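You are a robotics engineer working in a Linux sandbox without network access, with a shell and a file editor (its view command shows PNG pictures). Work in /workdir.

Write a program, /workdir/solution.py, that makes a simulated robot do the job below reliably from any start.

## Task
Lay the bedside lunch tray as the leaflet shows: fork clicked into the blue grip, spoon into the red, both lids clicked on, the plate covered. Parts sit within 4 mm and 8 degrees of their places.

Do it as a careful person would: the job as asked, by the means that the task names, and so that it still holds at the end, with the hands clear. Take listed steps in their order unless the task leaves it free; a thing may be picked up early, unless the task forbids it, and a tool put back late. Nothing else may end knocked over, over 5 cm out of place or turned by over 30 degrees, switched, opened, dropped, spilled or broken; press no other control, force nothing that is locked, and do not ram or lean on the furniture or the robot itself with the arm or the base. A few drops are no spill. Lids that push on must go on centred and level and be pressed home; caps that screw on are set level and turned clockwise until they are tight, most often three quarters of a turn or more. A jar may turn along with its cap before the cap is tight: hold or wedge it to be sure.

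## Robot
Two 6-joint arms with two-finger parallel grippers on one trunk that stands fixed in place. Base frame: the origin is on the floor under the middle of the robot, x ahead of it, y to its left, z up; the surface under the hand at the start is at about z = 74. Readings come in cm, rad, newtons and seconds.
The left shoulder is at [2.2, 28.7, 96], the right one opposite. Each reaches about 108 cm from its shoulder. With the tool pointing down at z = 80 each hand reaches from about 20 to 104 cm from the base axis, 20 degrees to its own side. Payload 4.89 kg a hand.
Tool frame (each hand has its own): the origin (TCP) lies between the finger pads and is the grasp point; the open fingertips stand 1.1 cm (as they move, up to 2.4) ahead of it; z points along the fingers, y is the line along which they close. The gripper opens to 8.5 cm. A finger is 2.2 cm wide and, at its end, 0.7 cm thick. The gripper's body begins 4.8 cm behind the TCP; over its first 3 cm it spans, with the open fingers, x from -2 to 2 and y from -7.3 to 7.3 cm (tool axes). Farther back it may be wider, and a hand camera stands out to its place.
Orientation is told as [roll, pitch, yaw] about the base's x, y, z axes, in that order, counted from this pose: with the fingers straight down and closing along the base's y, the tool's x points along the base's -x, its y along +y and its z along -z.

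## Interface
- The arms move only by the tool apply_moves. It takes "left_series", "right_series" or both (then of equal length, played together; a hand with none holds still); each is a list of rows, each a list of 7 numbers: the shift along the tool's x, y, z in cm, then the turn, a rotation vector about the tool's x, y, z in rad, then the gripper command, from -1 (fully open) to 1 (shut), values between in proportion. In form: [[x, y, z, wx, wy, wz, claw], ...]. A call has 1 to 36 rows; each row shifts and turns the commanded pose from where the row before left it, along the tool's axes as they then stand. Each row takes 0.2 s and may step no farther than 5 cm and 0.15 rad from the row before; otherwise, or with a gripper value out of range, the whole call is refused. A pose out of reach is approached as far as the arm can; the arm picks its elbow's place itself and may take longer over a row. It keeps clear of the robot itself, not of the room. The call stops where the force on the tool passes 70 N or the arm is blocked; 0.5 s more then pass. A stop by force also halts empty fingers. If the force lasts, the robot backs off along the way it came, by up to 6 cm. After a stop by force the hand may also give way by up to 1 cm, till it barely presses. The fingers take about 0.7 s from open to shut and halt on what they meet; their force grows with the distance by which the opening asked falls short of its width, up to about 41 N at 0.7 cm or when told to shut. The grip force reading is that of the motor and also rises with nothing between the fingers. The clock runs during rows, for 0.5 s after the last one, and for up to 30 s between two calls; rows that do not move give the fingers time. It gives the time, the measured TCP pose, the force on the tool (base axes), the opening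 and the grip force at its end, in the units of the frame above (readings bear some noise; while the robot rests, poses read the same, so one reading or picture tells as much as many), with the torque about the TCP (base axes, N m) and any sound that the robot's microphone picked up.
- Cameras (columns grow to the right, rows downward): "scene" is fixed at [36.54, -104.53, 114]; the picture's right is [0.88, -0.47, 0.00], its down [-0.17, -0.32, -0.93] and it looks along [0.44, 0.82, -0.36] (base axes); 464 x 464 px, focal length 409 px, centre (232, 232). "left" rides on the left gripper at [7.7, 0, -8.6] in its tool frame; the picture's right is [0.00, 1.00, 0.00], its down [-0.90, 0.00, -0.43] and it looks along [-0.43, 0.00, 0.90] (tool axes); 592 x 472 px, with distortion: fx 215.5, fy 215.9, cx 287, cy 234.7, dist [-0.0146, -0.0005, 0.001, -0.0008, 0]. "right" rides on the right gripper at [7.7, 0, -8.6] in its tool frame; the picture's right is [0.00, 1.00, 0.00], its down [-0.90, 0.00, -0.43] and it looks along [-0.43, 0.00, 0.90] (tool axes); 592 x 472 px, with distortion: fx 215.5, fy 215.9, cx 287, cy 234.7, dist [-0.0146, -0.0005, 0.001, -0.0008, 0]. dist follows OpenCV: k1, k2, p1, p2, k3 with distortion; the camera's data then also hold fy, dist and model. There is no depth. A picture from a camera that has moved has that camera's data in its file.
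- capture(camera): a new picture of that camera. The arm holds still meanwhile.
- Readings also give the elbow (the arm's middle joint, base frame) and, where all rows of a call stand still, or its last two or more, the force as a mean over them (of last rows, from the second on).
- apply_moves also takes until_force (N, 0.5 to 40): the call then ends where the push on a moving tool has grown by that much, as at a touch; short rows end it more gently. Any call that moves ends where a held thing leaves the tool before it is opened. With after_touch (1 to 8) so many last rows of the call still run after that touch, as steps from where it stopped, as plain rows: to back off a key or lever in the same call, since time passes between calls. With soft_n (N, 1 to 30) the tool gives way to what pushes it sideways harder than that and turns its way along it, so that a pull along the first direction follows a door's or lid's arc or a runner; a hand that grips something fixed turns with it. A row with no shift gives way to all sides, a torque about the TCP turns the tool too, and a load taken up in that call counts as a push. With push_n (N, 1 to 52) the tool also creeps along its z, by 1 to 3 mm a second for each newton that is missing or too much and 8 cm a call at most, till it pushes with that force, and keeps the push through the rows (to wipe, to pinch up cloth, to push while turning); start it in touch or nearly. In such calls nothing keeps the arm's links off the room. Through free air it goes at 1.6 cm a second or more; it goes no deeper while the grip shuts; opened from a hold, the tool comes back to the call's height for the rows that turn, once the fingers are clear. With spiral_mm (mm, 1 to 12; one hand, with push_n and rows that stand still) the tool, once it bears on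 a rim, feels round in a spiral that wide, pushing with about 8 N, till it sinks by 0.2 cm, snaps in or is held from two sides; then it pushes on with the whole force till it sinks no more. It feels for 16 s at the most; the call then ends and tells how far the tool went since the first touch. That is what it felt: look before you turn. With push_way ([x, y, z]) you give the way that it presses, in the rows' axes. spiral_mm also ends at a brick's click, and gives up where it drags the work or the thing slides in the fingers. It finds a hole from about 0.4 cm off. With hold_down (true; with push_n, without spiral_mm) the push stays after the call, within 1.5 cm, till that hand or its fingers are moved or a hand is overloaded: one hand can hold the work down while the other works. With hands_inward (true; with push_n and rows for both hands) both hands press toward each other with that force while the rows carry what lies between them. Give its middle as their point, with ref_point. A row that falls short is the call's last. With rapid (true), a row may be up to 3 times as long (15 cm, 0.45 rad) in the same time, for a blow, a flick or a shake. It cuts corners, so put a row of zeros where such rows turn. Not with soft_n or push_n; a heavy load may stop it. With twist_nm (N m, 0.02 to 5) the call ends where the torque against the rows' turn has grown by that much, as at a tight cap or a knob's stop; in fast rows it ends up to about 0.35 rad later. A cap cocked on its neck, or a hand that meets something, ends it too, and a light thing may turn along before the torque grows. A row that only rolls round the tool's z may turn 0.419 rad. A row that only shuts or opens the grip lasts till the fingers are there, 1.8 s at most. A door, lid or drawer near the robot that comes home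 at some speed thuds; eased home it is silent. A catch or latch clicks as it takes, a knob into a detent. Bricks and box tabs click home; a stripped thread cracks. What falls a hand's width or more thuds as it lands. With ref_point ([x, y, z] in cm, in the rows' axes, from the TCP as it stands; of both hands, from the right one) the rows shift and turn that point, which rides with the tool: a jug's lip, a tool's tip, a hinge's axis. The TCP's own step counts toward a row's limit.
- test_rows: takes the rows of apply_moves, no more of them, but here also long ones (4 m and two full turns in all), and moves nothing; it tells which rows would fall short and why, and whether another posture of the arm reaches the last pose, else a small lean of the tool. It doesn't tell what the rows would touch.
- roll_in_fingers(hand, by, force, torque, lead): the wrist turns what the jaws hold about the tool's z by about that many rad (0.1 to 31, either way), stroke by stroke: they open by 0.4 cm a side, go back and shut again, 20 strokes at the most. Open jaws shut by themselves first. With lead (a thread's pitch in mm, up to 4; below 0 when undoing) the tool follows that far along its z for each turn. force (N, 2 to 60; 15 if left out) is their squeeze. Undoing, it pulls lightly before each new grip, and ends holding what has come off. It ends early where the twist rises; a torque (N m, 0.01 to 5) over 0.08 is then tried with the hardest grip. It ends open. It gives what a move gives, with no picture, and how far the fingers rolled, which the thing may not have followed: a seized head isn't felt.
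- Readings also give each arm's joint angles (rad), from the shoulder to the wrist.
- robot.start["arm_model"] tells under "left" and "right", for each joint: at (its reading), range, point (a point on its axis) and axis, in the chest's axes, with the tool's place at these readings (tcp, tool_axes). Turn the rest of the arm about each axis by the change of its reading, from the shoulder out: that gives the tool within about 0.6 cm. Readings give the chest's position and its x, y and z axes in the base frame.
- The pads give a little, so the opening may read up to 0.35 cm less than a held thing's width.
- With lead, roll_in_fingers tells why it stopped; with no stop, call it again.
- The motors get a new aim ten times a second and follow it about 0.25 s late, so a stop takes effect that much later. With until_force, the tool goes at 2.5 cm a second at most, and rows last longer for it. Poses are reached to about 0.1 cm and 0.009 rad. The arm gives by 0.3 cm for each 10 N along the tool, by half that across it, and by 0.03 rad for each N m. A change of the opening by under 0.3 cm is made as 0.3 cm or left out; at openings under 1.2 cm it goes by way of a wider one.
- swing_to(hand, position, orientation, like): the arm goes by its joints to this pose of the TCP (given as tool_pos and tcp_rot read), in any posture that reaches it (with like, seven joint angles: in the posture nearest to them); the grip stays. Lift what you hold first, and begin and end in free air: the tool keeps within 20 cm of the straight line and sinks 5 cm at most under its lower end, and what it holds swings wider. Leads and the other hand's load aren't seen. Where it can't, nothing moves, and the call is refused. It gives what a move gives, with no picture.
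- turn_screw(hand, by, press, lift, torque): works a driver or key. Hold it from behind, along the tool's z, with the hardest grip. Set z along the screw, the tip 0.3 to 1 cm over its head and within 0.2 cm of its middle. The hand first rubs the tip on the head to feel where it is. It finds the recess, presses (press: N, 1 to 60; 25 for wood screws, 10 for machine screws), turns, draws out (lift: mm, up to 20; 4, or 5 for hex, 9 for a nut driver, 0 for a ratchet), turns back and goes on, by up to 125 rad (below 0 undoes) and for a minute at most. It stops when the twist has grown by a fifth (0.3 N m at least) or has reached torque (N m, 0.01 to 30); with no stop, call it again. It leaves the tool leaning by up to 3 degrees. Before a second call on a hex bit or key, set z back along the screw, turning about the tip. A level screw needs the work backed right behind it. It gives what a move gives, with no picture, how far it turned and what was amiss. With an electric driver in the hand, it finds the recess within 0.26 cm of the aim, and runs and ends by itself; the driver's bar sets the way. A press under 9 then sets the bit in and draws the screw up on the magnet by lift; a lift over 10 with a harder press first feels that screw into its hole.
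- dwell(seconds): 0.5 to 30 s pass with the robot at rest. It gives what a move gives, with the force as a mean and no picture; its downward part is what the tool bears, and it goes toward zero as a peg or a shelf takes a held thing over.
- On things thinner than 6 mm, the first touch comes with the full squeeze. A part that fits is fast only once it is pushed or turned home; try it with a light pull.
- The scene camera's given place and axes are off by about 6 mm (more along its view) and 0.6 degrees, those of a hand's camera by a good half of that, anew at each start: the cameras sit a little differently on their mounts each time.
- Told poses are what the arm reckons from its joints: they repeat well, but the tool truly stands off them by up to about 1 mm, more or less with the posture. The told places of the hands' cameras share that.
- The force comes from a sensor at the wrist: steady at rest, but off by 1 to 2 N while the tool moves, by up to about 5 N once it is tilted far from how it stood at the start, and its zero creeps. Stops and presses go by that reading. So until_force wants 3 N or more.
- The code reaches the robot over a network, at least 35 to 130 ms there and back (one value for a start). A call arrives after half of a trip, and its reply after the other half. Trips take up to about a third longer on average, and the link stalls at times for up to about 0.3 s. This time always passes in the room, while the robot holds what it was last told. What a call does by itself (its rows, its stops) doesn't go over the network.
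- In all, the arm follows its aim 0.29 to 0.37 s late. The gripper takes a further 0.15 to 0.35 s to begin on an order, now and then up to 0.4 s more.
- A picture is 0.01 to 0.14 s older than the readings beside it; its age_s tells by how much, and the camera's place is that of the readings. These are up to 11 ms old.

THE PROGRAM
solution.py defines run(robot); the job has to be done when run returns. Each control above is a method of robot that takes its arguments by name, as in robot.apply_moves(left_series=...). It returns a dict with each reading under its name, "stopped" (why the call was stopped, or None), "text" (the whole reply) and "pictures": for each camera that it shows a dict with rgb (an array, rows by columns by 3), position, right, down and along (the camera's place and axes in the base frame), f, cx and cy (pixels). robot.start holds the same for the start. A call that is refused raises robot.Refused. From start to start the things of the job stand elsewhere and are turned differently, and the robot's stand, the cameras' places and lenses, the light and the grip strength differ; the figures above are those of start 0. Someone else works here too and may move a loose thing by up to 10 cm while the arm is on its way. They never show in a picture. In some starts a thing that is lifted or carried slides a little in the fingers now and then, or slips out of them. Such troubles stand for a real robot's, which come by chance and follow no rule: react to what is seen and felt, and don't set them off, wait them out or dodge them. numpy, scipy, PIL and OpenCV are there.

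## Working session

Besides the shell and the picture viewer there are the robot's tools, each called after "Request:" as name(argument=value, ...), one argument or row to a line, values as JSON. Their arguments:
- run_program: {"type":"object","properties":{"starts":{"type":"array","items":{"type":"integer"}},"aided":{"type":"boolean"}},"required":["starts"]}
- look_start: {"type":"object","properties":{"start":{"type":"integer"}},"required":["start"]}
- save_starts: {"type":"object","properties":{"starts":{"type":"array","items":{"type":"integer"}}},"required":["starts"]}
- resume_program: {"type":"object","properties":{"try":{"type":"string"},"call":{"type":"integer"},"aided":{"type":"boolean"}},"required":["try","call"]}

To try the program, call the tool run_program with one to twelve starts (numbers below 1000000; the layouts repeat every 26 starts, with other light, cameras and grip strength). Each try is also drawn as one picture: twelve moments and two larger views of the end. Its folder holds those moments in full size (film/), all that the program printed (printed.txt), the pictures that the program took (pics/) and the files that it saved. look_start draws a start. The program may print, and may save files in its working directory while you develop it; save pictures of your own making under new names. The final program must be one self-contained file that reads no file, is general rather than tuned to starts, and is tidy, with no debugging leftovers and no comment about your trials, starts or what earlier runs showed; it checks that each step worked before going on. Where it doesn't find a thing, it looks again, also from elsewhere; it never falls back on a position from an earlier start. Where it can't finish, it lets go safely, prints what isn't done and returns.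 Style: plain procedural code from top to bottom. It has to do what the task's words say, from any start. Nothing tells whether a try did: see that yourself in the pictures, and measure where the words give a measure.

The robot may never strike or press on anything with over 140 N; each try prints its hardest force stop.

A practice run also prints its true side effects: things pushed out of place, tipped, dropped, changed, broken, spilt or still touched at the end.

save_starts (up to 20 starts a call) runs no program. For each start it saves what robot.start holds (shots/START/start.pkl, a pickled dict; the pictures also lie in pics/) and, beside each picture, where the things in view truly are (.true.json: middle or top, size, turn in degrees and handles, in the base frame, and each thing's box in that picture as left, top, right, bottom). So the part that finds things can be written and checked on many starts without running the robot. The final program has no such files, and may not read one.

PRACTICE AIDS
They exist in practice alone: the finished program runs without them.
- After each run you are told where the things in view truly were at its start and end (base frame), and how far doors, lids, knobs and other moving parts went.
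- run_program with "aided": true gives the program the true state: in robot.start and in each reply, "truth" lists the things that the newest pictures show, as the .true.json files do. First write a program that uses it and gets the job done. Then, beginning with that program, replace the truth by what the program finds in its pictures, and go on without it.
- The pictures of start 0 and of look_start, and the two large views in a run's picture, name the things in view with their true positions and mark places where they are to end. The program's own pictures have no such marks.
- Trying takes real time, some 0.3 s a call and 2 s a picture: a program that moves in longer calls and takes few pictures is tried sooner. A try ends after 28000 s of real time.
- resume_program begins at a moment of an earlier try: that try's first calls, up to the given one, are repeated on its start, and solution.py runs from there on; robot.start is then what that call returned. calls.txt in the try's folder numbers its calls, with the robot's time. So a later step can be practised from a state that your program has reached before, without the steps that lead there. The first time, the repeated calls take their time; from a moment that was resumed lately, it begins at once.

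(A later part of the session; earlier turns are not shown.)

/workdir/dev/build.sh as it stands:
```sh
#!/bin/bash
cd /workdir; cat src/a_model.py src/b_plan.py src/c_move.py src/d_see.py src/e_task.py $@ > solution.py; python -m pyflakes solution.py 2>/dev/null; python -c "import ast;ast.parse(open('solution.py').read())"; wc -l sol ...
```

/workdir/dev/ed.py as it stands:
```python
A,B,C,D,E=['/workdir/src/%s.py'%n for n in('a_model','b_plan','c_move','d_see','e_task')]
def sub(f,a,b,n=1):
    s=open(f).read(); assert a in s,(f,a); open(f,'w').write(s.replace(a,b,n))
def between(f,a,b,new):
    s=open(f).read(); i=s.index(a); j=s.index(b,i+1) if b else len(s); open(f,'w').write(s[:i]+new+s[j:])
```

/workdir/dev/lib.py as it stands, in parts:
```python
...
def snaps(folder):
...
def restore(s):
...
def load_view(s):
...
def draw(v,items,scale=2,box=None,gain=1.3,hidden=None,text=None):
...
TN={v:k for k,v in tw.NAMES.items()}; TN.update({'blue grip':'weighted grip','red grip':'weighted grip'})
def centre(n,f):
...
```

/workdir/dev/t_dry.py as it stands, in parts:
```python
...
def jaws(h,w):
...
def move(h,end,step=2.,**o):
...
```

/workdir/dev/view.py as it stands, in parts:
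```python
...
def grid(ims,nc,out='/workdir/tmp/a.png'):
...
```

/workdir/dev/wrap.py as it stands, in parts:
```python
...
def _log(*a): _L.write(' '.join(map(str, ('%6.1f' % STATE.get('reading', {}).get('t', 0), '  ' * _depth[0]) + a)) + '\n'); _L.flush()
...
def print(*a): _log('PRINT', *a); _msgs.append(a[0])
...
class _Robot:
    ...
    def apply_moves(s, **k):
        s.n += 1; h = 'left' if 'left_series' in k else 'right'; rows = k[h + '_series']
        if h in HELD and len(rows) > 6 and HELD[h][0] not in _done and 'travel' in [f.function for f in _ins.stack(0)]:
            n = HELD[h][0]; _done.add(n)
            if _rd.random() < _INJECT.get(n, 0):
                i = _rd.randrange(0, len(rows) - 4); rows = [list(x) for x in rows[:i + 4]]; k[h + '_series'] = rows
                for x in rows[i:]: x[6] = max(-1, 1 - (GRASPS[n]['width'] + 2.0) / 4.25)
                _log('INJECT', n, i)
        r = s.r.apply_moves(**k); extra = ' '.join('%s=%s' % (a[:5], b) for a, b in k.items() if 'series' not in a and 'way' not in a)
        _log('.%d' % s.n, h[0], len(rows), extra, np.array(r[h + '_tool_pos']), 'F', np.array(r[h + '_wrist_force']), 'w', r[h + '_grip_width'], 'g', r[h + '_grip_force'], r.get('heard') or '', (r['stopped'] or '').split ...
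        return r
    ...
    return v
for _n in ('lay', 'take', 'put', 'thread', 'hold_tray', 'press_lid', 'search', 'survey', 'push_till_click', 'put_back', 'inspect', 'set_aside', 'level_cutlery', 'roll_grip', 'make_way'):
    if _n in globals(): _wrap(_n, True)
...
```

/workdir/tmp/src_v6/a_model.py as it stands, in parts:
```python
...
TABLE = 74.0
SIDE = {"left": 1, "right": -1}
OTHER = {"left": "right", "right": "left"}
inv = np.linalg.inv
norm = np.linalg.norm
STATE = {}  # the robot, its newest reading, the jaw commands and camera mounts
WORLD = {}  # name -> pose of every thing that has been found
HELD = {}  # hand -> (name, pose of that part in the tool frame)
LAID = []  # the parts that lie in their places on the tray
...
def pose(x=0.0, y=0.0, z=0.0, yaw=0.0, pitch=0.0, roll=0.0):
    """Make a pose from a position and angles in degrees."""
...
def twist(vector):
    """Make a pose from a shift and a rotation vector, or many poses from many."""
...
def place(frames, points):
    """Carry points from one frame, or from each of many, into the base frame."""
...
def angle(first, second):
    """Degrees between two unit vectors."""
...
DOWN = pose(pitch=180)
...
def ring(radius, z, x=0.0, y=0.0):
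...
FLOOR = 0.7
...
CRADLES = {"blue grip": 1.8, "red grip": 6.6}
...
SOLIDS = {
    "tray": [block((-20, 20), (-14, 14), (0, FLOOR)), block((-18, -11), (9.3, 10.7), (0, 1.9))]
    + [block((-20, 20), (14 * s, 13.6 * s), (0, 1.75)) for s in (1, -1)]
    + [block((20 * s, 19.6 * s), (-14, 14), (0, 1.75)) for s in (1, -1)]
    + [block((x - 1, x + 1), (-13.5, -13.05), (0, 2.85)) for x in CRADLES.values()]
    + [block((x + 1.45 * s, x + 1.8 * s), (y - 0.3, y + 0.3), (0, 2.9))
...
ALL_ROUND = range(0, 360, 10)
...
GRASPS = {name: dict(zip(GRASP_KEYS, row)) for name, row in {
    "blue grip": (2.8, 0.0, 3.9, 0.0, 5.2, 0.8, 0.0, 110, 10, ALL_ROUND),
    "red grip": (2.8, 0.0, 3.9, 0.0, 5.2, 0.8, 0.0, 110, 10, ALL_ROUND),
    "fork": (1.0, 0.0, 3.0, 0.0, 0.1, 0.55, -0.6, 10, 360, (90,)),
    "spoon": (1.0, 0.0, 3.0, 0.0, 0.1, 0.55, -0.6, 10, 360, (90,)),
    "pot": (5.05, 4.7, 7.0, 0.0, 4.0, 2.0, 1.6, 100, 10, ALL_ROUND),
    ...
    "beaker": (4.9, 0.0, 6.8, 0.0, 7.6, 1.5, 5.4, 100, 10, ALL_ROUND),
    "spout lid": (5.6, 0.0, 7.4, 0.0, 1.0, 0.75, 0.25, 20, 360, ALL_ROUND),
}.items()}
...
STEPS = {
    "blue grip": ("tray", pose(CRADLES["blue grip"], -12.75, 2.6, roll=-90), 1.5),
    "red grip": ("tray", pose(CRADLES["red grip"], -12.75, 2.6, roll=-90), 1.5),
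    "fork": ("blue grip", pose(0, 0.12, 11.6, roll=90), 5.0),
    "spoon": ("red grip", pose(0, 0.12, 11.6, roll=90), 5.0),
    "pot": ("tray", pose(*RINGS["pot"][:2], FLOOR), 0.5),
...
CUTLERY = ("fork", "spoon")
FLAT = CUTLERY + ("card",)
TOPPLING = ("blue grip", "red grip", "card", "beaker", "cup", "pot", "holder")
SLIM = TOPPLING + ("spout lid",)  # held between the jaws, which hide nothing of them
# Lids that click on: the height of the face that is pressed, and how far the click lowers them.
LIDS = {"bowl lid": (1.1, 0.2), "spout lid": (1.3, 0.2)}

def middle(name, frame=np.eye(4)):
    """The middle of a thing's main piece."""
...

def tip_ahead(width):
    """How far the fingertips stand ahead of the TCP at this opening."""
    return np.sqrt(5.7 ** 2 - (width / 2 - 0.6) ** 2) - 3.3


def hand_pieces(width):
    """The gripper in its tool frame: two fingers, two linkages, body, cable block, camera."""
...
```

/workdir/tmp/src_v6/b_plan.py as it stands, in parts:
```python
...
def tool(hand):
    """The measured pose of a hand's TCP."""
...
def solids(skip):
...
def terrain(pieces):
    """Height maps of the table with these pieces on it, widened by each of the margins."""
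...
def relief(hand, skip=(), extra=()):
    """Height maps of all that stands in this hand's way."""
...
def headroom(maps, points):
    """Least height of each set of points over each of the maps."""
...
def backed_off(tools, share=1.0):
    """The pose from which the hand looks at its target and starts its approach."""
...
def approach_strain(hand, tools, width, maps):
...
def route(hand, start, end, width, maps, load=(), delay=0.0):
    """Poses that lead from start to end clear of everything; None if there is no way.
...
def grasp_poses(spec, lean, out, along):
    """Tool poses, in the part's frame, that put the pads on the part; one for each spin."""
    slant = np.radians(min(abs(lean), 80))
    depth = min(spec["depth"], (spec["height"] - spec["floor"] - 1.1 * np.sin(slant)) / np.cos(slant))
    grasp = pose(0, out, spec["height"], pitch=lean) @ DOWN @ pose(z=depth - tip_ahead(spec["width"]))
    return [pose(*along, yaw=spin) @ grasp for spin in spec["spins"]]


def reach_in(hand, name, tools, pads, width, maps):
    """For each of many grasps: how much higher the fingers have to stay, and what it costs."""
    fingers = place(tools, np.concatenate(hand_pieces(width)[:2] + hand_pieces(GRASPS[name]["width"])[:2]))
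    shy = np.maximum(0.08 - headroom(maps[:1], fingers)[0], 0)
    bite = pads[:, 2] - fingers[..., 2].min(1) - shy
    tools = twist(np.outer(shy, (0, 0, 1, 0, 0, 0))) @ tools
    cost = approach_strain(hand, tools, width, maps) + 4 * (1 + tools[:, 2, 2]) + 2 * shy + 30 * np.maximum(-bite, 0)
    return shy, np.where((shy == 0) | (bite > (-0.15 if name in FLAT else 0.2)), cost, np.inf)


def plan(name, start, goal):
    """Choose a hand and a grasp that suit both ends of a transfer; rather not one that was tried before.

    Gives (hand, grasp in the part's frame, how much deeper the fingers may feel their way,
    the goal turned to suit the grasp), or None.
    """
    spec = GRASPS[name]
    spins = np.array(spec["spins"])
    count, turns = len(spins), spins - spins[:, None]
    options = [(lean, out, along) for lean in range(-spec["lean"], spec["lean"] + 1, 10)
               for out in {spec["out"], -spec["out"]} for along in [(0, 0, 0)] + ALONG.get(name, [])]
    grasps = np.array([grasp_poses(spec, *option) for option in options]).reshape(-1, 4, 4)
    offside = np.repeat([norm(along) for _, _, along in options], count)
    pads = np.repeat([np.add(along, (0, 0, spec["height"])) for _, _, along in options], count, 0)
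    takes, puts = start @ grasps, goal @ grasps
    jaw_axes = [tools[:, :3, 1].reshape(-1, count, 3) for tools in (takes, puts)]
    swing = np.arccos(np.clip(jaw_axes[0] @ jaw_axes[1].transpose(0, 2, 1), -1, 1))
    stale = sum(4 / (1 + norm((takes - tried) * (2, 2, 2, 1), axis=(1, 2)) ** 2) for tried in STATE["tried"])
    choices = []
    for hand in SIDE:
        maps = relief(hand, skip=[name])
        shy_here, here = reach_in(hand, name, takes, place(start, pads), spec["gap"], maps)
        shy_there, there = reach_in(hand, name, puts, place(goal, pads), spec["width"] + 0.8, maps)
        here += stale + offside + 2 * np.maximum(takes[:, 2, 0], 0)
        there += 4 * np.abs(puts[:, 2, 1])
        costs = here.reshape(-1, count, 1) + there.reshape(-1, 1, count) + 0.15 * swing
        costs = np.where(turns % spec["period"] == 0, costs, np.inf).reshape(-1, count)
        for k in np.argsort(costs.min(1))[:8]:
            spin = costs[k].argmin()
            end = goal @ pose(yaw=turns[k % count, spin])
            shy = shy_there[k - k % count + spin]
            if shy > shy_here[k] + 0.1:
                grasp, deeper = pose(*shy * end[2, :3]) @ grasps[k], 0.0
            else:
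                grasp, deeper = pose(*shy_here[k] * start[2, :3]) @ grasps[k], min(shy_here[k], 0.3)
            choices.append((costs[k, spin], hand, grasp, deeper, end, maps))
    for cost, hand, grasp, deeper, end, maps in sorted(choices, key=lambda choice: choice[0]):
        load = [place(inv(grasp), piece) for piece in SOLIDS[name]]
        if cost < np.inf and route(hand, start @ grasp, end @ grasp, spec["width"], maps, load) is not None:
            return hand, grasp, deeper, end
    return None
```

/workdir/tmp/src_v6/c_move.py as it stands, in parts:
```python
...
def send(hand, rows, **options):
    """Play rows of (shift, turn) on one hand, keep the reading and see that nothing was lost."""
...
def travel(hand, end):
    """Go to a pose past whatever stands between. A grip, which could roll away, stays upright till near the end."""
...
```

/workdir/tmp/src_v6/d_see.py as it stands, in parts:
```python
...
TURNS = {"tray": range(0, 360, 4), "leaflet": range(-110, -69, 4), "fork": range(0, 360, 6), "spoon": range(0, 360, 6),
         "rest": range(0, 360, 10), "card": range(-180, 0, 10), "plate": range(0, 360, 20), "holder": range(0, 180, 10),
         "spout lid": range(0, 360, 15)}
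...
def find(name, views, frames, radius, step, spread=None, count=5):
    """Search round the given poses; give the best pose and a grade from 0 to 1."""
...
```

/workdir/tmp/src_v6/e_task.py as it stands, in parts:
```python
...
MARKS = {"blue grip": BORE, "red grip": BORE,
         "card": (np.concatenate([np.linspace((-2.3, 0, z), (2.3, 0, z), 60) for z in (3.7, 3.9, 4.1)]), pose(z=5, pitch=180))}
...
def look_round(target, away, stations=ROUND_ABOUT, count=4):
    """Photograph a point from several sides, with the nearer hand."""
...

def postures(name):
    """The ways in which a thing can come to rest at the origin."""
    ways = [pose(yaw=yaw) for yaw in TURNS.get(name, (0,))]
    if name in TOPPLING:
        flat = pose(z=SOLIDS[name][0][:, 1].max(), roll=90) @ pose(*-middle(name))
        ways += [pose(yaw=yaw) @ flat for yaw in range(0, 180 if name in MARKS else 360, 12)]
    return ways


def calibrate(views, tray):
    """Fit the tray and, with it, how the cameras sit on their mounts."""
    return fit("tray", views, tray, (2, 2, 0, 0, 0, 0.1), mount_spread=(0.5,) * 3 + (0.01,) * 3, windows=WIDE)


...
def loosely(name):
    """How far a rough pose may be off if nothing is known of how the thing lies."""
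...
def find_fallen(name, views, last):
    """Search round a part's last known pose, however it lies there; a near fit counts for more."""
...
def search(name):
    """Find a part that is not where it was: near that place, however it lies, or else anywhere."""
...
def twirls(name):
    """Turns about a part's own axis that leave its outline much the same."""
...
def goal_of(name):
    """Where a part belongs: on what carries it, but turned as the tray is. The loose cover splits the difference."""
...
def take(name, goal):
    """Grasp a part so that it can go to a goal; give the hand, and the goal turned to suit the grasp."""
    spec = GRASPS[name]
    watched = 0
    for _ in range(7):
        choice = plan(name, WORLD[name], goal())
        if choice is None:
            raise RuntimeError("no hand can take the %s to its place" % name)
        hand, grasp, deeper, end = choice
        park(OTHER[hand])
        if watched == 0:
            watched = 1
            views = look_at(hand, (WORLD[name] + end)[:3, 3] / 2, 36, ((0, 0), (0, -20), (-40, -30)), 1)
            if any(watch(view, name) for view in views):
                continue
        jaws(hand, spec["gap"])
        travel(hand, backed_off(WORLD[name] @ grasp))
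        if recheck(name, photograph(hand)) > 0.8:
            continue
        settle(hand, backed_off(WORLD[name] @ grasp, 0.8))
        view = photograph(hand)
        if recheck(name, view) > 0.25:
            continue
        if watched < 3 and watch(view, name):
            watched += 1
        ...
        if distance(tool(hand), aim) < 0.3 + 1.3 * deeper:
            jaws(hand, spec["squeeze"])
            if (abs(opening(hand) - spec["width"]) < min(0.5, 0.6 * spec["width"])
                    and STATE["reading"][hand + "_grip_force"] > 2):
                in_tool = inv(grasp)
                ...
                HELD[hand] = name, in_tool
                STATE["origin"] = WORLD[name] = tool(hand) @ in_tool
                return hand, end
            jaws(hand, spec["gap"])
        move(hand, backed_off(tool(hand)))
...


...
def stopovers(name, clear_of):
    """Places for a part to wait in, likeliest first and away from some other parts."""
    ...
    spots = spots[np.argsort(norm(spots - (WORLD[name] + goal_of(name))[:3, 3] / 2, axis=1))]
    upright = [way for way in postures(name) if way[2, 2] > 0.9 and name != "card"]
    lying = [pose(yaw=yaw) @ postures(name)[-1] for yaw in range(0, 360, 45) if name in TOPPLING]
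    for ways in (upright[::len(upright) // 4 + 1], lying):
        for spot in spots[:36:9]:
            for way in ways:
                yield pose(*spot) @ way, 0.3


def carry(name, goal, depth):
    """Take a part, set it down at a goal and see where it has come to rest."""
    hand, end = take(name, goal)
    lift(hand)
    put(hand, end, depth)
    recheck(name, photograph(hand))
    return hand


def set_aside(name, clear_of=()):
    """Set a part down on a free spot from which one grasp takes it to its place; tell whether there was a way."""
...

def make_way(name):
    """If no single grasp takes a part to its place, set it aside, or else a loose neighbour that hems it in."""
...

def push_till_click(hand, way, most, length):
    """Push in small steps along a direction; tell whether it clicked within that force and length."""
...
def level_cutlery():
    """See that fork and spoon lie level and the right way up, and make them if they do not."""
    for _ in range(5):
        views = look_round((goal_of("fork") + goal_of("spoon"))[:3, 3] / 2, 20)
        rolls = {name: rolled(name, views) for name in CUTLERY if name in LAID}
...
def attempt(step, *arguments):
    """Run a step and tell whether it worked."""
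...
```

```bash
cd /workdir/dev; python - <<'E'
from ed import *
between(B,'def reach_in(','def plan(','''def reach_in(hand, name, tools, pads, width, maps):
    """For each of many grasps: how much higher the fingers have to stay, and what it costs."""
    shut = GRASPS[name]["width"]
    fingers = place(tools, np.concatenate(hand_pieces(width)[:2] + hand_pieces(shut)[:2]))
    shy = np.maximum(0.08 - headroom(maps[:1], fingers)[0], 0)
    tips = place(tools, np.array([(x, 0, tip_ahead(shut)) for x in (-1.1, 1.1)]))
    bite = pads[:, 2] - tips[..., 2].min(1) - shy
    tools = twist(np.outer(shy, (0, 0, 1, 0, 0, 0))) @ tools
    cost = approach_strain(hand, tools, width, maps) + 4 * (1 + tools[:, 2, 2]) + 2 * shy + 12 * np.maximum(0.4 - bite, 0)
    return shy, np.where((shy == 0) | (bite > (-0.15 if name in FLAT else 0.2)), cost, np.inf)


''')
between(B,'    choices = []\n    for hand in SIDE:\n        maps = relief(hand, skip=[name])\n        shy_here',None,'''    choices = []
    for hand in SIDE:
        maps = relief(hand, skip=[name])
        shy_there, there = reach_in(hand, name, puts, place(goal, pads), spec["width"] + 0.8, maps)
        there += 4 * np.abs(puts[:, 2, 1])
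        for gap, risk in ((spec["gap"], 0), (spec["width"] + 0.8, 3)):
            shy_here, here = reach_in(hand, name, takes, place(start, pads), gap, maps)
            here += risk + stale + offside + 2 * np.maximum(takes[:, 2, 0], 0)
            costs = here.reshape(-1, count, 1) + there.reshape(-1, 1, count) + 0.15 * swing
            costs = np.where(turns % spec["period"] == 0, costs, np.inf).reshape(-1, count)
            for k in np.argsort(costs.min(1))[:8]:
                spin = costs[k].argmin()
                end = goal @ pose(yaw=turns[k % count, spin])
                shy = shy_there[k - k % count + spin]
                if shy > shy_here[k] + 0.1:
                    grasp, deeper = pose(*shy * end[2, :3]) @ grasps[k], 0.0
                else:
                    grasp, deeper = pose(*shy_here[k] * start[2, :3]) @ grasps[k], min(shy_here[k], 0.3)
                choices.append((costs[k, spin], hand, grasp, gap, deeper, end, maps))
    for cost, hand, grasp, gap, deeper, end, maps in sorted(choices, key=lambda choice: choice[0]):
        load = [place(inv(grasp), piece) for piece in SOLIDS[name]]
        if cost < np.inf and route(hand, start @ grasp, end @ grasp, spec["width"], maps, load) is not None:
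            return hand, grasp, gap, deeper, end
    return None
''')
sub(B,'''    Gives (hand, grasp in the part's frame, how much deeper the fingers may feel their way,
    the goal turned to suit the grasp), or None.''','''    Gives (hand, grasp in the part's frame, opening on the way in, how much deeper the fingers
    may feel their way, the goal turned to suit the grasp), or None.''')
sub(E,'hand, grasp, deeper, end = choice','hand, grasp, gap, deeper, end = choice')
sub(E,'''        jaws(hand, spec["gap"])
        travel(hand, backed_off(WORLD[name] @ grasp))''','''        jaws(hand, gap)
        travel(hand, backed_off(WORLD[name] @ grasp))''')
sub(E,'''                return hand, end
            jaws(hand, spec["gap"])''','''                return hand, end
            jaws(hand, gap)''')
sub(E,'''    for _ in range(5):
        views = look_round((goal_of("fork")''','''    for _ in range(7):
        views = look_round((goal_of("fork")''')
E
cat t_dry.py; cat > t_replan.py <<'E'
from lib import *
for a in sys.argv[1:]:
    d,i,n=a.split(':'); s={s['id']:s for s in snaps('../runs/'+d)}[int(i)]; v=restore(s)
    for h in SIDE: STATE['reading'][h+'_tool_pos']=[46,50*SIDE[h],103]; STATE['reading'][h+'_tcp_rot']=[0,0,0]
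    t=time.time(); c=plan(n,WORLD[n],goal_of(n))
    if c:
        T=WORLD[n]@c[1]; print(a,c[0],'tcp',T[:3,3],'z',T[:3,2],'jaw',T[:3,1],'local',c[1][:3,3],'gap',c[2],'deeper %.2f'%c[3],'%.1fs'%(time.time()-t))
    else: print(a,None)
E
python t_replan.py "025_start135:414:card" "025_start135:455:card" "025_start133:173:blue grip" "025_start133:432:blue grip" "025_start134:160:red grip"
```

```text
"""dry run with perfect sight: planning only"""
exec(open('lib.py').read())
import fake
from layouts import truth
note_=[]; cur={}
def survey():
    s=STATE['robot'].s; park('left'); park('right')
    fs=glob.glob(f'/workdir/runs/019_start{s}/snap_001_survey.pkl')
    W=tw.layout(fs[0].rsplit('/',1)[0])[0] if fs else tw.world_of(truth(s))
    if 'leaflet' not in W: W['leaflet']=pose(W['tray'][0,3]+31,W['tray'][1,3],74,-90)
    WORLD.update(W); cur['miss']=[n for n in STEPS if n not in W]
photograph=lambda h:None; recheck=lambda n,v:0; recheck_load=lambda h:None; gone=lambda n,v:False; watch=lambda v,t:False; inspect=lambda:None
def search(n):
    if n not in WORLD: raise RuntimeError('unseen')
push_till_click=lambda *a:True; fit=lambda n,v,f,*a,**k:(f,1)
def level_cutlery():
    for n,a in (('fork',180),('spoon',-10)):
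        for h in SIDE: park(h)
        roll_grip(n,a)
_jaws=jaws; _move=move; _follow=follow; _take=take
def take(name,goal):
    cur['name']=name; return _take(name,goal)
def jaws(h,w):
    n=cur.get('name'); fr=sys._getframe(1)
    if fr.f_code.co_name=='take' and w==GRASPS[n]['squeeze']: w=GRASPS[n]['width']
    _jaws(h,w)
def move(h,end,step=2.,**o):
    fn=sys._getframe(1).f_code.co_name
    if fn=='put' and o: end=pose(z=.7)@end
    r=_move(h,end,step,**o)
    return 'touch' if fn=='hold_tray' and o else r
def follow(h,path,step=3.5,**o):
    if len(path)>2 and h in HELD:
        n,it=HELD[h]; z=place(path@it,np.concatenate(SOLIDS[n]))[...,2].min(1)-74; d=norm(np.diff(path[:,:3,3],axis=0),axis=1)
        note_.append('%s%s %s%.0f/%.1f/%.0f'%(n[:2],n.split()[-1][0]*(' ' in n),h[0],d.sum(),(z[1:]@d)/d.sum(),z.max()))
    return _follow(h,path,step,**o)
fake.Fake.Refused=KeyError
if __name__=='__main__':
  for s in map(int,sys.argv[1:]):
    f=fake.Fake(s); f.r.update(left_grip_force=9,right_grip_force=9); f.start=f.r; note_.clear(); t=time.time(); msgs=[]; print0=print
    globals()['print']=lambda *a,**k:msgs.append(a[0].split(': ')[-1])
    run(f); del globals()['print']
    print(s,' '.join(note_),cur['miss'],set(msgs)-{'the tray is laid','unseen'},f.calls,f.rows,round(time.time()-t),flush=True)
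025_start135:414:card right tcp [84.773  5.074 76.956] z [ 0.735  0.069 -0.675] jaw [-0.069  0.997  0.028] local [-0.042  1.863  4.001] gap 6.8 deeper 0.30 0.3s
025_start135:455:card right tcp [84.665  5.3   76.963] z [ 0.739  0.033 -0.673] jaw [-0.017  0.999  0.03 ] local [-0.045  1.853  3.996] gap 6.8 deeper 0.30 0.3s
025_start133:173:blue grip None
025_start133:432:blue grip None
025_start134:160:red grip None
```

```bash
cd /workdir; grep -l "INJECT spout" runs/*/log.txt | tr '\n' ' '; cd dev; python - <<'E'
from lib import *
import re
for d in sorted(glob.glob('../runs/02*')):
    if not os.path.exists(d+'/snaps.pkl'): continue
    try: S=snaps(d)
    except Exception as e: continue
    last={}; out=[]
    for s in S:
        if 'search' not in s['tag']: continue
        n=re.search(r'search:([a-z ]+)',s['tag']).group(1)
        if n in CRADLES: continue
        T=[t for t in s['truth'] or [] if t['name']==TN[n]]
        if T:
            k=(n,T[0]['tilt'],tuple(np.round(T[0]['centre'][:2])))
            if last.get(n)!=k: out.append('%s:%d@%d z%.1f'%(n,T[0]['tilt'],s['id'],T[0]['centre'][2])); last[n]=k
    if out: print(d[8:],', '.join(out))
E
```

```text
runs/021_start2/log.txt runs/024_start127/log.txt runs/024_start130/log.txt runs/024_start131/log.txt 021_start0 fork:87@149 z75.4, spoon:90@340 z74.3, pot:0@498 z76.9, cup:3@548 z77.4, card:8@665 z77.2, plate:0@692 z75.6, bowl:0@820 z76.3, holder:18@956 z77.9, card:106@1335 z75.6, plate:0@1442 z76.3
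021_start10 fork:89@414 z74.9, cup:83@635 z75.8, card:1@846 z76.5, plate:0@919 z75.6, beaker:0@1120 z78.6
021_start2 fork:88@138 z75.4, pot:0@331 z76.2, spoon:90@380 z75.5, cup:0@566 z76.2, cup:22@669 z76.7, cup:20@770 z76.7, cup:18@878 z76.6, cup:17@974 z76.6, cup:7@1076 z76.4, card:88@1121 z75.3, fork:90@1156 z75.2, plate:0@1467 z75.6, plate:5@1560 z76.8, holder:21@2263 z77.3, beaker:91@2347 z77.1, cup:8@2391 z76.4, beaker:88@2421 z77.3, beaker:0@2565 z79.7, spout lid:0@2604 z75.7
021_start3 fork:90@151 z75.8, spoon:90@326 z75.5, spout lid:0@514 z75.7, pot:0@534 z76.2, plate:5@775 z77.0, bowl:0@867 z76.3, holder:0@993 z76.5
021_start5 pot:85@236 z76.4, card:0@453 z76.5, plate:0@521 z75.6, bowl:0@608 z77.1, holder:7@708 z78.1
021_start6 spoon:90@183 z75.5, fork:90@215 z75.1, pot:0@348 z76.2, card:90@439 z74.2, plate:0@648 z75.6
022_start118 card:90@264 z76.1
022_start121 plate:3@337 z76.7, bowl:0@451 z77.1, cover:0@525 z79.9, cup:0@582 z76.2, card:0@645 z77.2, card:90@754 z74.9, card:90@872 z74.2, bowl lid:0@1184 z80.4, holder:0@1249 z76.5, pot:0@1399 z76.9, pot:0@1703 z76.9, cup:11@2449 z76.5, cup:0@2542 z76.2, cover:0@2628 z79.9
022_start122 holder:0@379 z76.5
023_start113 cup:16@218 z76.6, bowl lid:0@381 z75.5, spout lid:0@533 z85.2
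023_start117 plate:0@284 z75.6
023_start121 spoon:94@193 z76.1, plate:5@352 z76.1, beaker:0@529 z78.6
023_start123 spoon:98@144 z75.3, holder:0@173 z76.5, spout lid:0@543 z75.7
024_start125 fork:90@124 z75.2, pot:0@242 z76.2, bowl:30@403 z77.5, beaker:0@528 z78.6
024_start126 fork:87@260 z75.5, fork:86@323 z75.5, spoon:89@980 z75.0, spoon:89@1094 z75.0, spoon:89@1332 z75.0, pot:2@1778 z77.7, cover:0@2095 z76.8, pot:25@2249 z77.6, pot:20@2357 z77.5, pot:18@2467 z77.5, bowl lid:0@2725 z75.5
024_start127 fork:90@101 z74.3, spoon:91@298 z74.8, cup:83@523 z75.8, cup:83@629 z75.8, cup:83@711 z75.8, cup:84@775 z75.8, plate:0@840 z75.6, beaker:0@1030 z78.6, spout lid:0@1103 z75.7
024_start128 spoon:90@219 z75.0, pot:0@352 z76.2, pot:0@385 z76.2, pot:0@427 z76.9, cup:14@467 z76.5, plate:6@581 z76.2, cover:0@646 z76.8, bowl:9@709 z78.0
024_start129 fork:83@189 z75.2, spoon:90@266 z75.5, spoon:90@719 z75.5, spoon:90@836 z75.5, cup:0@1100 z75.5, card:100@1165 z74.7, card:114@1243 z75.9, card:90@1328 z74.2, bowl:0@1439 z76.3
024_start130 card:0@488 z77.3, cover:0@618 z76.8, cover:0@724 z76.8, bowl:12@1204 z78.1, spout lid:27@1369 z76.7
024_start131 pot:0@235 z76.2, card:1@324 z76.5, bowl lid:0@464 z75.5, spout lid:123@611 z76.7
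024_start132 plate:12@266 z79.4, cover:6@331 z78.3, beaker:19@491 z79.8, card:8@548 z77.2, spout lid:0@584 z75.7
025_start133 cover:0@49 z76.8, plate:0@269 z75.6, plate:0@341 z75.6, plate:0@413 z75.6, plate:0@475 z75.6
025_start134 spoon:89@514 z74.2
025_start135 cover:0@44 z76.8, spoon:103@211 z76.1, card:90@385 z74.9, card:90@543 z74.9
025_start136 fork:103@101 z76.1, spoon:89@184 z74.2, spoon:89@252 z74.2
025_start138 fork:78@150 z75.4
025_start140 fork:103@185 z75.4
```

```bash
cd /workdir/dev; python t_zoom.py "024_start131:611:spout lid:t" "024_start131:613:spout lid:t" "024_start131:615:spout lid:t" "024_start130:1369:spout lid:t" "024_start127:523:cup:t" "024_start129:1243:card:t"; cat t_search.py | head -40
```

```text
exec(open('lib.py').read()); exec(open('cases.py').read())
ks=range(int(sys.argv[1]),len(CASES),2) if sys.argv[2]=='all' else map(int,sys.argv[1:]); out={}
for k in ks:
    c,V,W=load_case(k); n=c['name']; t=c['truth']
    if norm((c['last']-t['centre'])[:2])>20: continue
    t0=time.time(); f,g=find_fallen(n,V,pose(*c['last'][:2],78)@pose(*-middle(n)))
    e=norm(centre(n,f)-t['centre']); out[k]=f
    print(k,n,'g%.2f e%.2f tilt %.0f/%d %.0fs'%(g,e,tilt(n,f),t['tilt'],time.time()-t0),'BAD' if e>.5 else '',flush=True)
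pickle.dump(out,open('../tmp/found%s.pkl'%sys.argv[1],'wb'))
```

View /workdir/tmp/a.png

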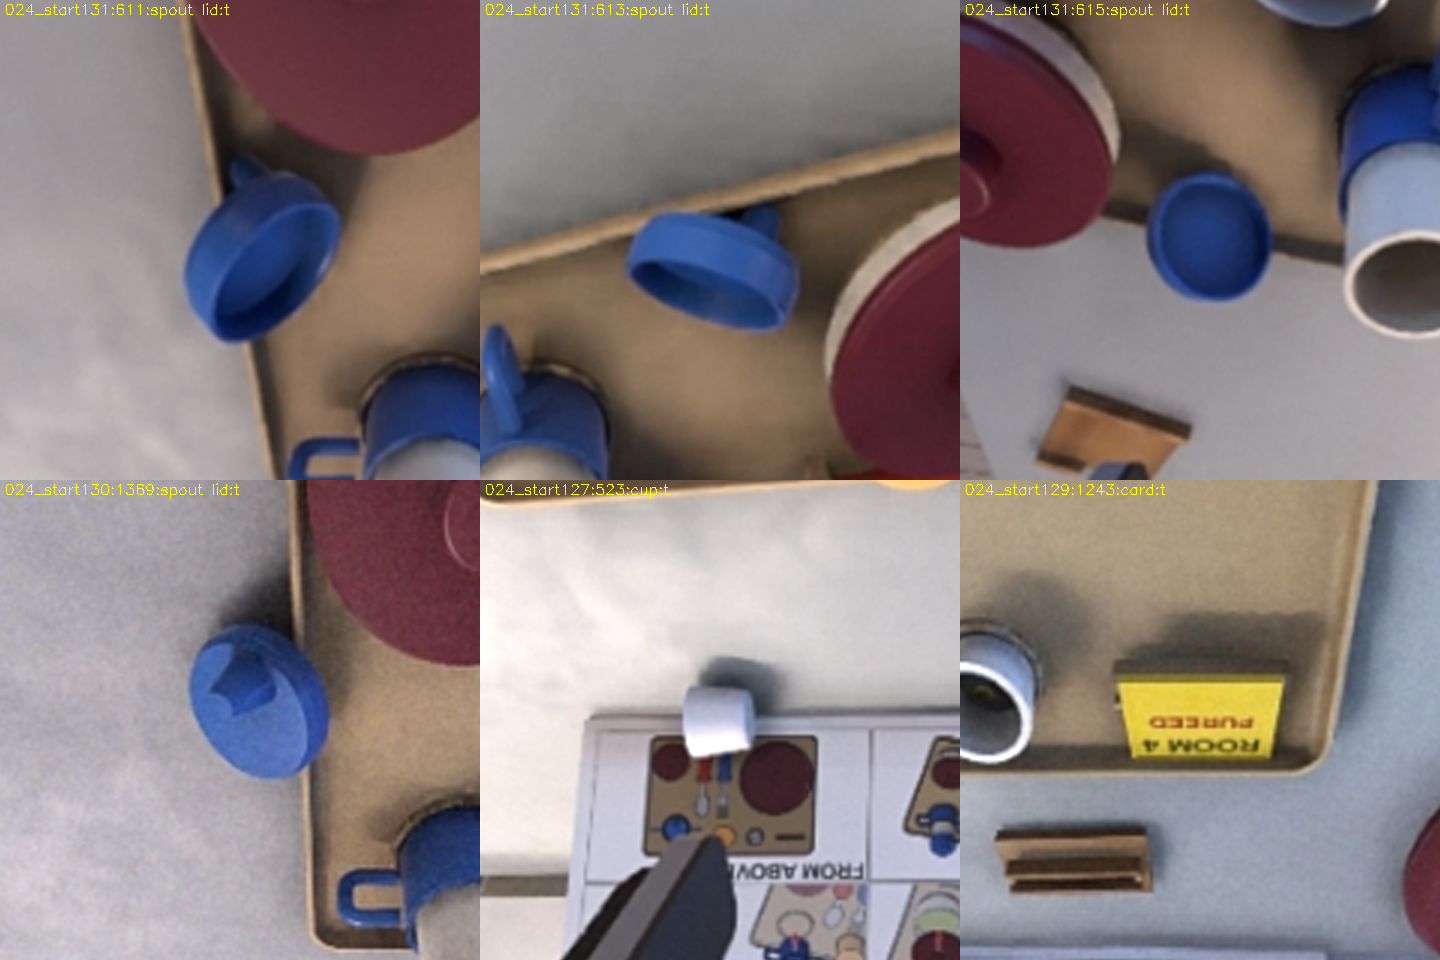

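```bash
cd /workdir/dev; python - <<'E'
from ed import *
sub(A,'"spout lid": (5.6, 0.0, 7.4, 0.0, 1.0, 0.75, 0.25, 20, 360, ALL_ROUND),','"spout lid": (5.6, 0.0, 7.4, 0.0, 1.0, 0.75, 0.25, 130, 360, ALL_ROUND),')
sub(A,'''SLIM = TOPPLING + ("spout lid",)  # held between the jaws, which hide nothing of them
''','''SLIM = TOPPLING + ("spout lid",)  # held between the jaws, which hide nothing of them
FALLS = {**dict.fromkeys(TOPPLING, (90,)), "spout lid": (115, 205)}  # rolls at which a fallen part comes to rest
''')
sub(A,'''def tip_ahead(width):''','''def grounded(name, frame):
    """Shift a pose so that the thing lies on the plane z = 0, with its middle over the origin."""
    return pose(*-middle(name, frame)[:2], -place(frame, np.concatenate(SOLIDS[name]))[:, 2].min()) @ frame


def tip_ahead(width):''')
sub(B,'''    depth = min(spec["depth"], (spec["height"] - spec["floor"] - 1.1 * np.sin(slant)) / np.cos(slant))''',
'''    depth = np.clip((spec["height"] - spec["floor"] - 1.1 * np.sin(slant)) / np.cos(slant), 0.4, spec["depth"])''')
between(E,'def postures(name):','def calibrate','''def postures(name):
    """The ways in which a thing can come to rest at the origin."""
    return [pose(yaw=yaw) for yaw in TURNS.get(name, (0,))] + [
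        grounded(name, pose(yaw=yaw, roll=roll))
        for roll in FALLS.get(name, ()) for yaw in range(0, 180 if name in MARKS else 360, 12)]


''')
between(E,'    upright = [way for way in postures(name) if way[2, 2] > 0.9','def carry(','''    upright = [way for way in postures(name) if way[2, 2] > 0.9 and name != "card"]
    if name in TOPPLING:
        halfway = [pose(roll=90)]
    else:  # an overturned lid is let go so nearly upright that it tips the rest of the way
        axis, tilt = np.cross(WORLD[name][:3, 2], (0, 0, 1)), angle(WORLD[name][:3, 2], (0, 0, 1))
        halfway = [twist(np.r_[0, 0, 0, np.radians(tilt - rest) * axis / norm(axis)]) @ WORLD[name]
                   for rest in (30, 55) if tilt > rest]
    halfway = [grounded(name, pose(yaw=yaw) @ way) for way in halfway for yaw in range(0, 360, 45)]
    for ways in (upright[::len(upright) // 4 + 1], halfway):
        for spot in spots[:36:9]:
            for way in ways:
                yield pose(*spot) @ way, 0.3


''')
between(E,'def make_way(name):','def push_till_click','''def touch_down(hand, end, depth):
    """Bring the closed fingertips to a pose and lower them from there till they touch."""
    jaws(hand, 0.0)
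    travel(hand, backed_off(end))
    move(hand, end)
    if not move(hand, pose(z=-depth) @ end, 0.2, until_force=4):
        raise RuntimeError("the %s fingertips feel nothing" % hand)


def drag(name):
    """Slide or roll a part towards free room, under the fingertips."""
    points = place(WORLD[name], np.concatenate(SOLIDS[name]))
    maps = terrain(solids([name]))
    shift = max(ring(3.0, 0)[::3], key=lambda way: sum(
        np.minimum(headroom(maps, points[:, None] + share * way), 0).sum() for share in (0.3, 0.6, 1)))
    top = pose(*middle(name, WORLD[name])[:2] - 0.15 * shift[:2], points[:, 2].max() + 1.0)
    tools = np.array([top @ pose(yaw=yaw, pitch=lean) @ DOWN @ pose(z=-tip_ahead(0))
                      for yaw in range(0, 360, 30) for lean in (-30, -15, 0, 15)])
    hand = "left" if top[1, 3] > 0 else "right"
    costs = approach_strain(hand, pose(z=-0.7) @ tools, 0.0, relief(hand, skip=[name])) + 4 * tools[:, 2, 2]
    if not np.isfinite(costs.min()):
        raise RuntimeError("no hand can reach the %s" % name)
    touch_down(hand, tools[costs.argmin()], 3.0)
    move(hand, pose(*shift) @ tool(hand), 0.3, until_force=6)
    move(hand, backed_off(tool(hand)))


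def make_way(name):
    """If no single grasp takes a part to its place, set it aside, or else a loose neighbour that hems it in."""
    if plan(name, WORLD[name], goal_of(name)) or set_aside(name):
        return
    points = {part: place(WORLD[part], np.concatenate(SOLIDS[part])[::3]) for part in WORLD.keys() & STEPS.keys() - {*LAID}}
    gaps = sorted((norm(points[part][:, None] - points[name], axis=2).min(), part) for part in points if part != name)
    if not any(gap < 7 and set_aside(part, [name]) for gap, part in gaps):
        drag(name)
        raise RuntimeError("the %s was hemmed in" % name)
    make_way(name)


def hold_tray(hand, clear_of):
    """Press the tray onto the table with closed fingertips, out of the other hand's way."""
    maps = relief(hand, extra=clear_of)
    spots = np.array([(u, v, FLOOR + 1.0) for u in range(-16, 17, 2) for v in range(-9, 6, 2)])
    ways = [pose(yaw=yaw * SIDE[hand], pitch=-lean) @ DOWN @ pose(z=-tip_ahead(0))
            for yaw in (-90, -60, -30) for lean in (20, 30, 40)]
    tools = np.array([pose(*tip) @ way for tip in place(WORLD["tray"], spots) for way in ways])
    costs = approach_strain(hand, pose(z=-0.5) @ tools, 0.0, maps)
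    costs += 0.1 * norm(tools[:, :2, 3] - tool(OTHER[hand])[:2, 3], axis=1)
    if not np.isfinite(costs.min()):
        raise RuntimeError("no room to hold the tray")
    end = tools[costs.argmin()]
    touch_down(hand, end, 1.4)
    send(hand, np.zeros((5, 6)), push_n=30, push_way=[float(k) for k in -end[2, :3]], hold_down=True)


''')
E
sed -i "s/fn=='hold_tray' and o/fn=='touch_down' and o/" t_dry.py
cat > t_lid.py <<'E'
exec(open('lib.py').read())
d,n=sys.argv[1:3]; ids=list(map(int,sys.argv[3:])); S={s['id']:s for s in snaps('../runs/'+d)}
restore(S[ids[0]]); V=[load_view(S[i]) for i in ids]
t=[t for t in S[ids[0]]['truth'] if t['name']==TN[n]][0]
t0=time.time(); f,g=find_fallen(n,V,pose(*t['centre'][:2],80)@pose(1.5,-1)); print('g %.2f'%g,centre(n,f),t['centre'],angle(f[:3,2],(0,0,1)),t['tilt'],time.time()-t0)
f,g=find(n,V,[f@pose(yaw=y) for y in twirls(n)],1.5,.3,loosely(n)); print('g %.2f'%g,centre(n,f),t['centre'],angle(f[:3,2],(0,0,1)),t['tilt'])
grid([draw(v,[(n,f)],3,420) for v in V],4)
WORLD[n]=f
for h in SIDE: STATE['reading'][h+'_tool_pos']=[46,50*SIDE[h],103]; STATE['reading'][h+'_tcp_rot']=[0,0,0]
def show(c,a,b):
    if c: print(c[0],'take z',(a@c[1])[:3,2],'put z',(c[4]@c[1])[:3,2],c[2:4])
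    else: print(None)
show(plan(n,f,goal_of(n)),f,0); t0=time.time()
for k,(stop,depth) in enumerate(stopovers(n,())):
    c=plan(n,f,stop)
    if c and plan(n,stop,goal_of(n)): print(k,stop[:3,3],angle(stop[:3,2],(0,0,1))); show(c,f,0); break
print(time.time()-t0)
E
python t_lid.py 024_start131 "spout lid" 611 613 615 617
```

```text
g 0.73 [ 65.716 -17.733  76.634] [65.8, -17.8, 76.7] 123.85860882606038 123 3.883777618408203
g 0.71 [ 65.712 -17.732  76.63 ] [65.8, -17.8, 76.7] 123.79972513642866 123
None
16 [ 69.596 -26.739  75.373] 29.999999999999964
right take z [ 0.16   0.716 -0.68 ] put z [-0.688 -0.38  -0.617] (6.3999999999999995, 0.3)
7.101843357086182
```

View /workdir/tmp/a.png

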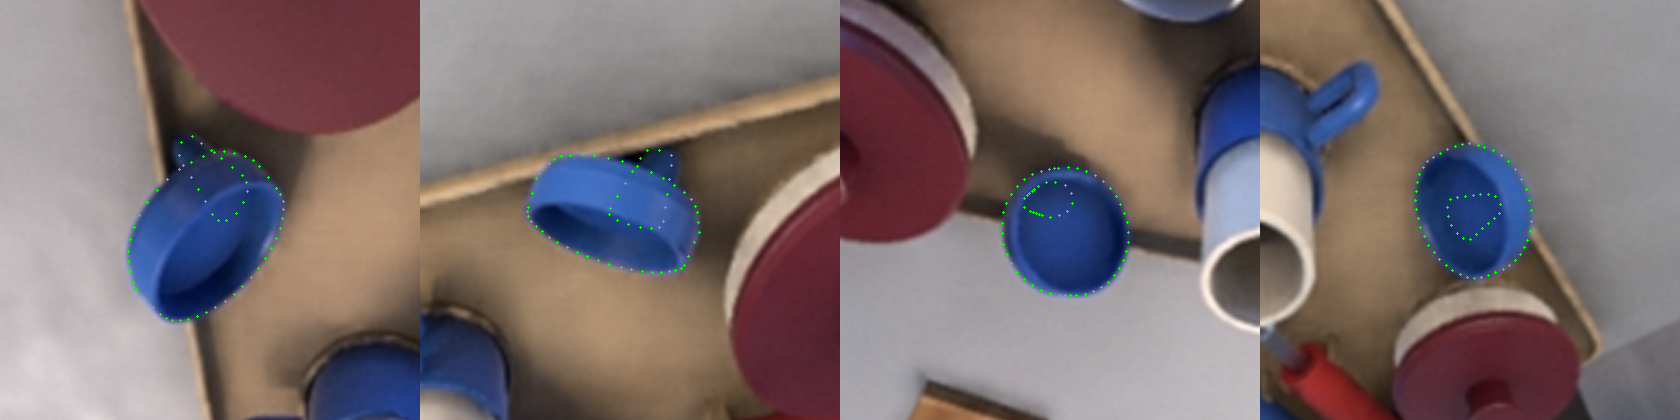

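```bash
cd /workdir/dev; python - <<'E'
from ed import *
sub(E,'''    if not any(gap < 7 and set_aside(part, [name]) for gap, part in gaps):
        drag(name)
        raise RuntimeError("the %s was hemmed in" % name)
    make_way(name)
''','''    if any(gap < 7 and set_aside(part, [name]) for gap, part in gaps):
        return make_way(name)
    if name in CUTLERY or WORLD[name][2, 2] < 0.7:
        drag(name)
    raise RuntimeError("the %s is hemmed in" % name)
''')
sub('wrap.py',"""        if h in HELD and len(rows) > 6 and HELD[h][0] not in _done and 'travel' in [f.function for f in _ins.stack(0)]:
            n = HELD[h][0]; _done.add(n)
            if _rd.random() < _INJECT.get(n, 0):""","""        if h in HELD and len(rows) > 6 and _INJECT.get(HELD[h][0], 0) > 0 and 'travel' in [f.function for f in _ins.stack(0)] and 'set_aside' not in [f.function for f in _ins.stack(0)]:
            n = HELD[h][0]; _INJECT[n] -= 1
            if _rd.random() < _INJECT[n] + 1:""")
sub('wrap.py',"'make_way'):","'make_way', 'drag'):")
E
cat > hook2.py <<'E'
import random as _r
_INJECT = {"blue grip": 0.7, "red grip": 0.7, "pot": 0.7, "cup": 1.5, "card": 3, "beaker": 0.7}
_PARTS = ("blue grip", "red grip", "pot", "cup", "card", "holder", "beaker", "spout lid")
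_make_way = make_way; _dragged = set(); _flips = [2]
def make_way(name):
    if name == "spout lid" and _flips[0] and WORLD[name][2, 2] > 0.95:
        _flips[0] -= 1
        if _flips[0] == 0:
            _INJECT[name] = 1
        else:
            roll = _r.choice((-100, -100, 100))
            for stop, _ in stopovers(name, ()):
                for yaw in range(0, 360, 30):
                    goal = pose(*stop[:2, 3], TABLE + 1.5) @ grounded(name, pose(yaw=yaw, roll=roll))
                    if plan(name, WORLD[name], goal):
                        _log('INJECT flip', roll); carry(name, lambda: goal, 0.3); raise RuntimeError('flipped')
                break
    if abs(WORLD[name][2, 2]) < 0.5 and name not in _dragged:
        _dragged.add(name)
        if _r.random() < 0.4:
            _log('INJECT drag', name); drag(name); raise RuntimeError('dragged')
    _make_way(name)
def lay_all(tries):
    for name in _PARTS:
        while name not in LAID and tries[name] < 9 and STEPS[name][0] in LAID + ['tray']:
            tries[name] += 1
            if attempt(lay, name, tries[name] - 1): LAID.append(name)
E
timeout 550 python t_dry.py 0 2 5 9; ./build.sh dev/hook2.py dev/wrap.py
```

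```text
0 blg r57/3.7/6 reg r56/5.0/7 fo r50/5.2/6 sp r45/4.8/6 po r46/5.1/7 cu l22/3.9/4 ca l18/3.7/4 pl r21/3.8/4 co l42/4.4/6 bo r36/3.8/5 bol r61/4.4/8 ho r17/3.6/4 be r39/4.1/8 spl r25/8.7/13 [] set() 273 1905 21
2 blg l62/3.1/6 reg l52/3.1/6 fo r50/4.8/6 sp r54/5.2/7 po r49/3.8/5 cu r32/3.6/4 ca l47/3.7/4 pl l37/4.8/6 co l52/5.2/6 bo r37/4.2/6 bol r59/6.2/8 ho r50/6.6/8 be r57/6.3/8 spl r45/8.7/13 [] set() 278 2145 22
5 blg r59/4.2/6 reg r62/4.8/7 fo r52/5.2/7 sp r49/4.6/6 po r13/3.8/5 cu l22/3.8/4 ca l15/4.0/4 pl l24/3.6/4 co l40/4.4/6 bo r29/3.7/4 bol r40/4.8/8 ho r20/3.5/4 be r36/4.3/8 spl r31/7.6/13 [] set() 274 1874 18
9 blg l60/4.4/6 reg l65/3.9/7 fo r47/5.0/6 sp r41/4.2/6 po r31/3.5/5 cu r43/4.7/6 ca l17/4.0/4 pl l16/3.4/4 co l41/4.5/6 bo r27/3.2/4 bol r33/4.8/8 ho r40/2.8/4 be r28/4.9/8 spl r50/6.0/13 [] set() 274 1898 21
1741 solution.py
```

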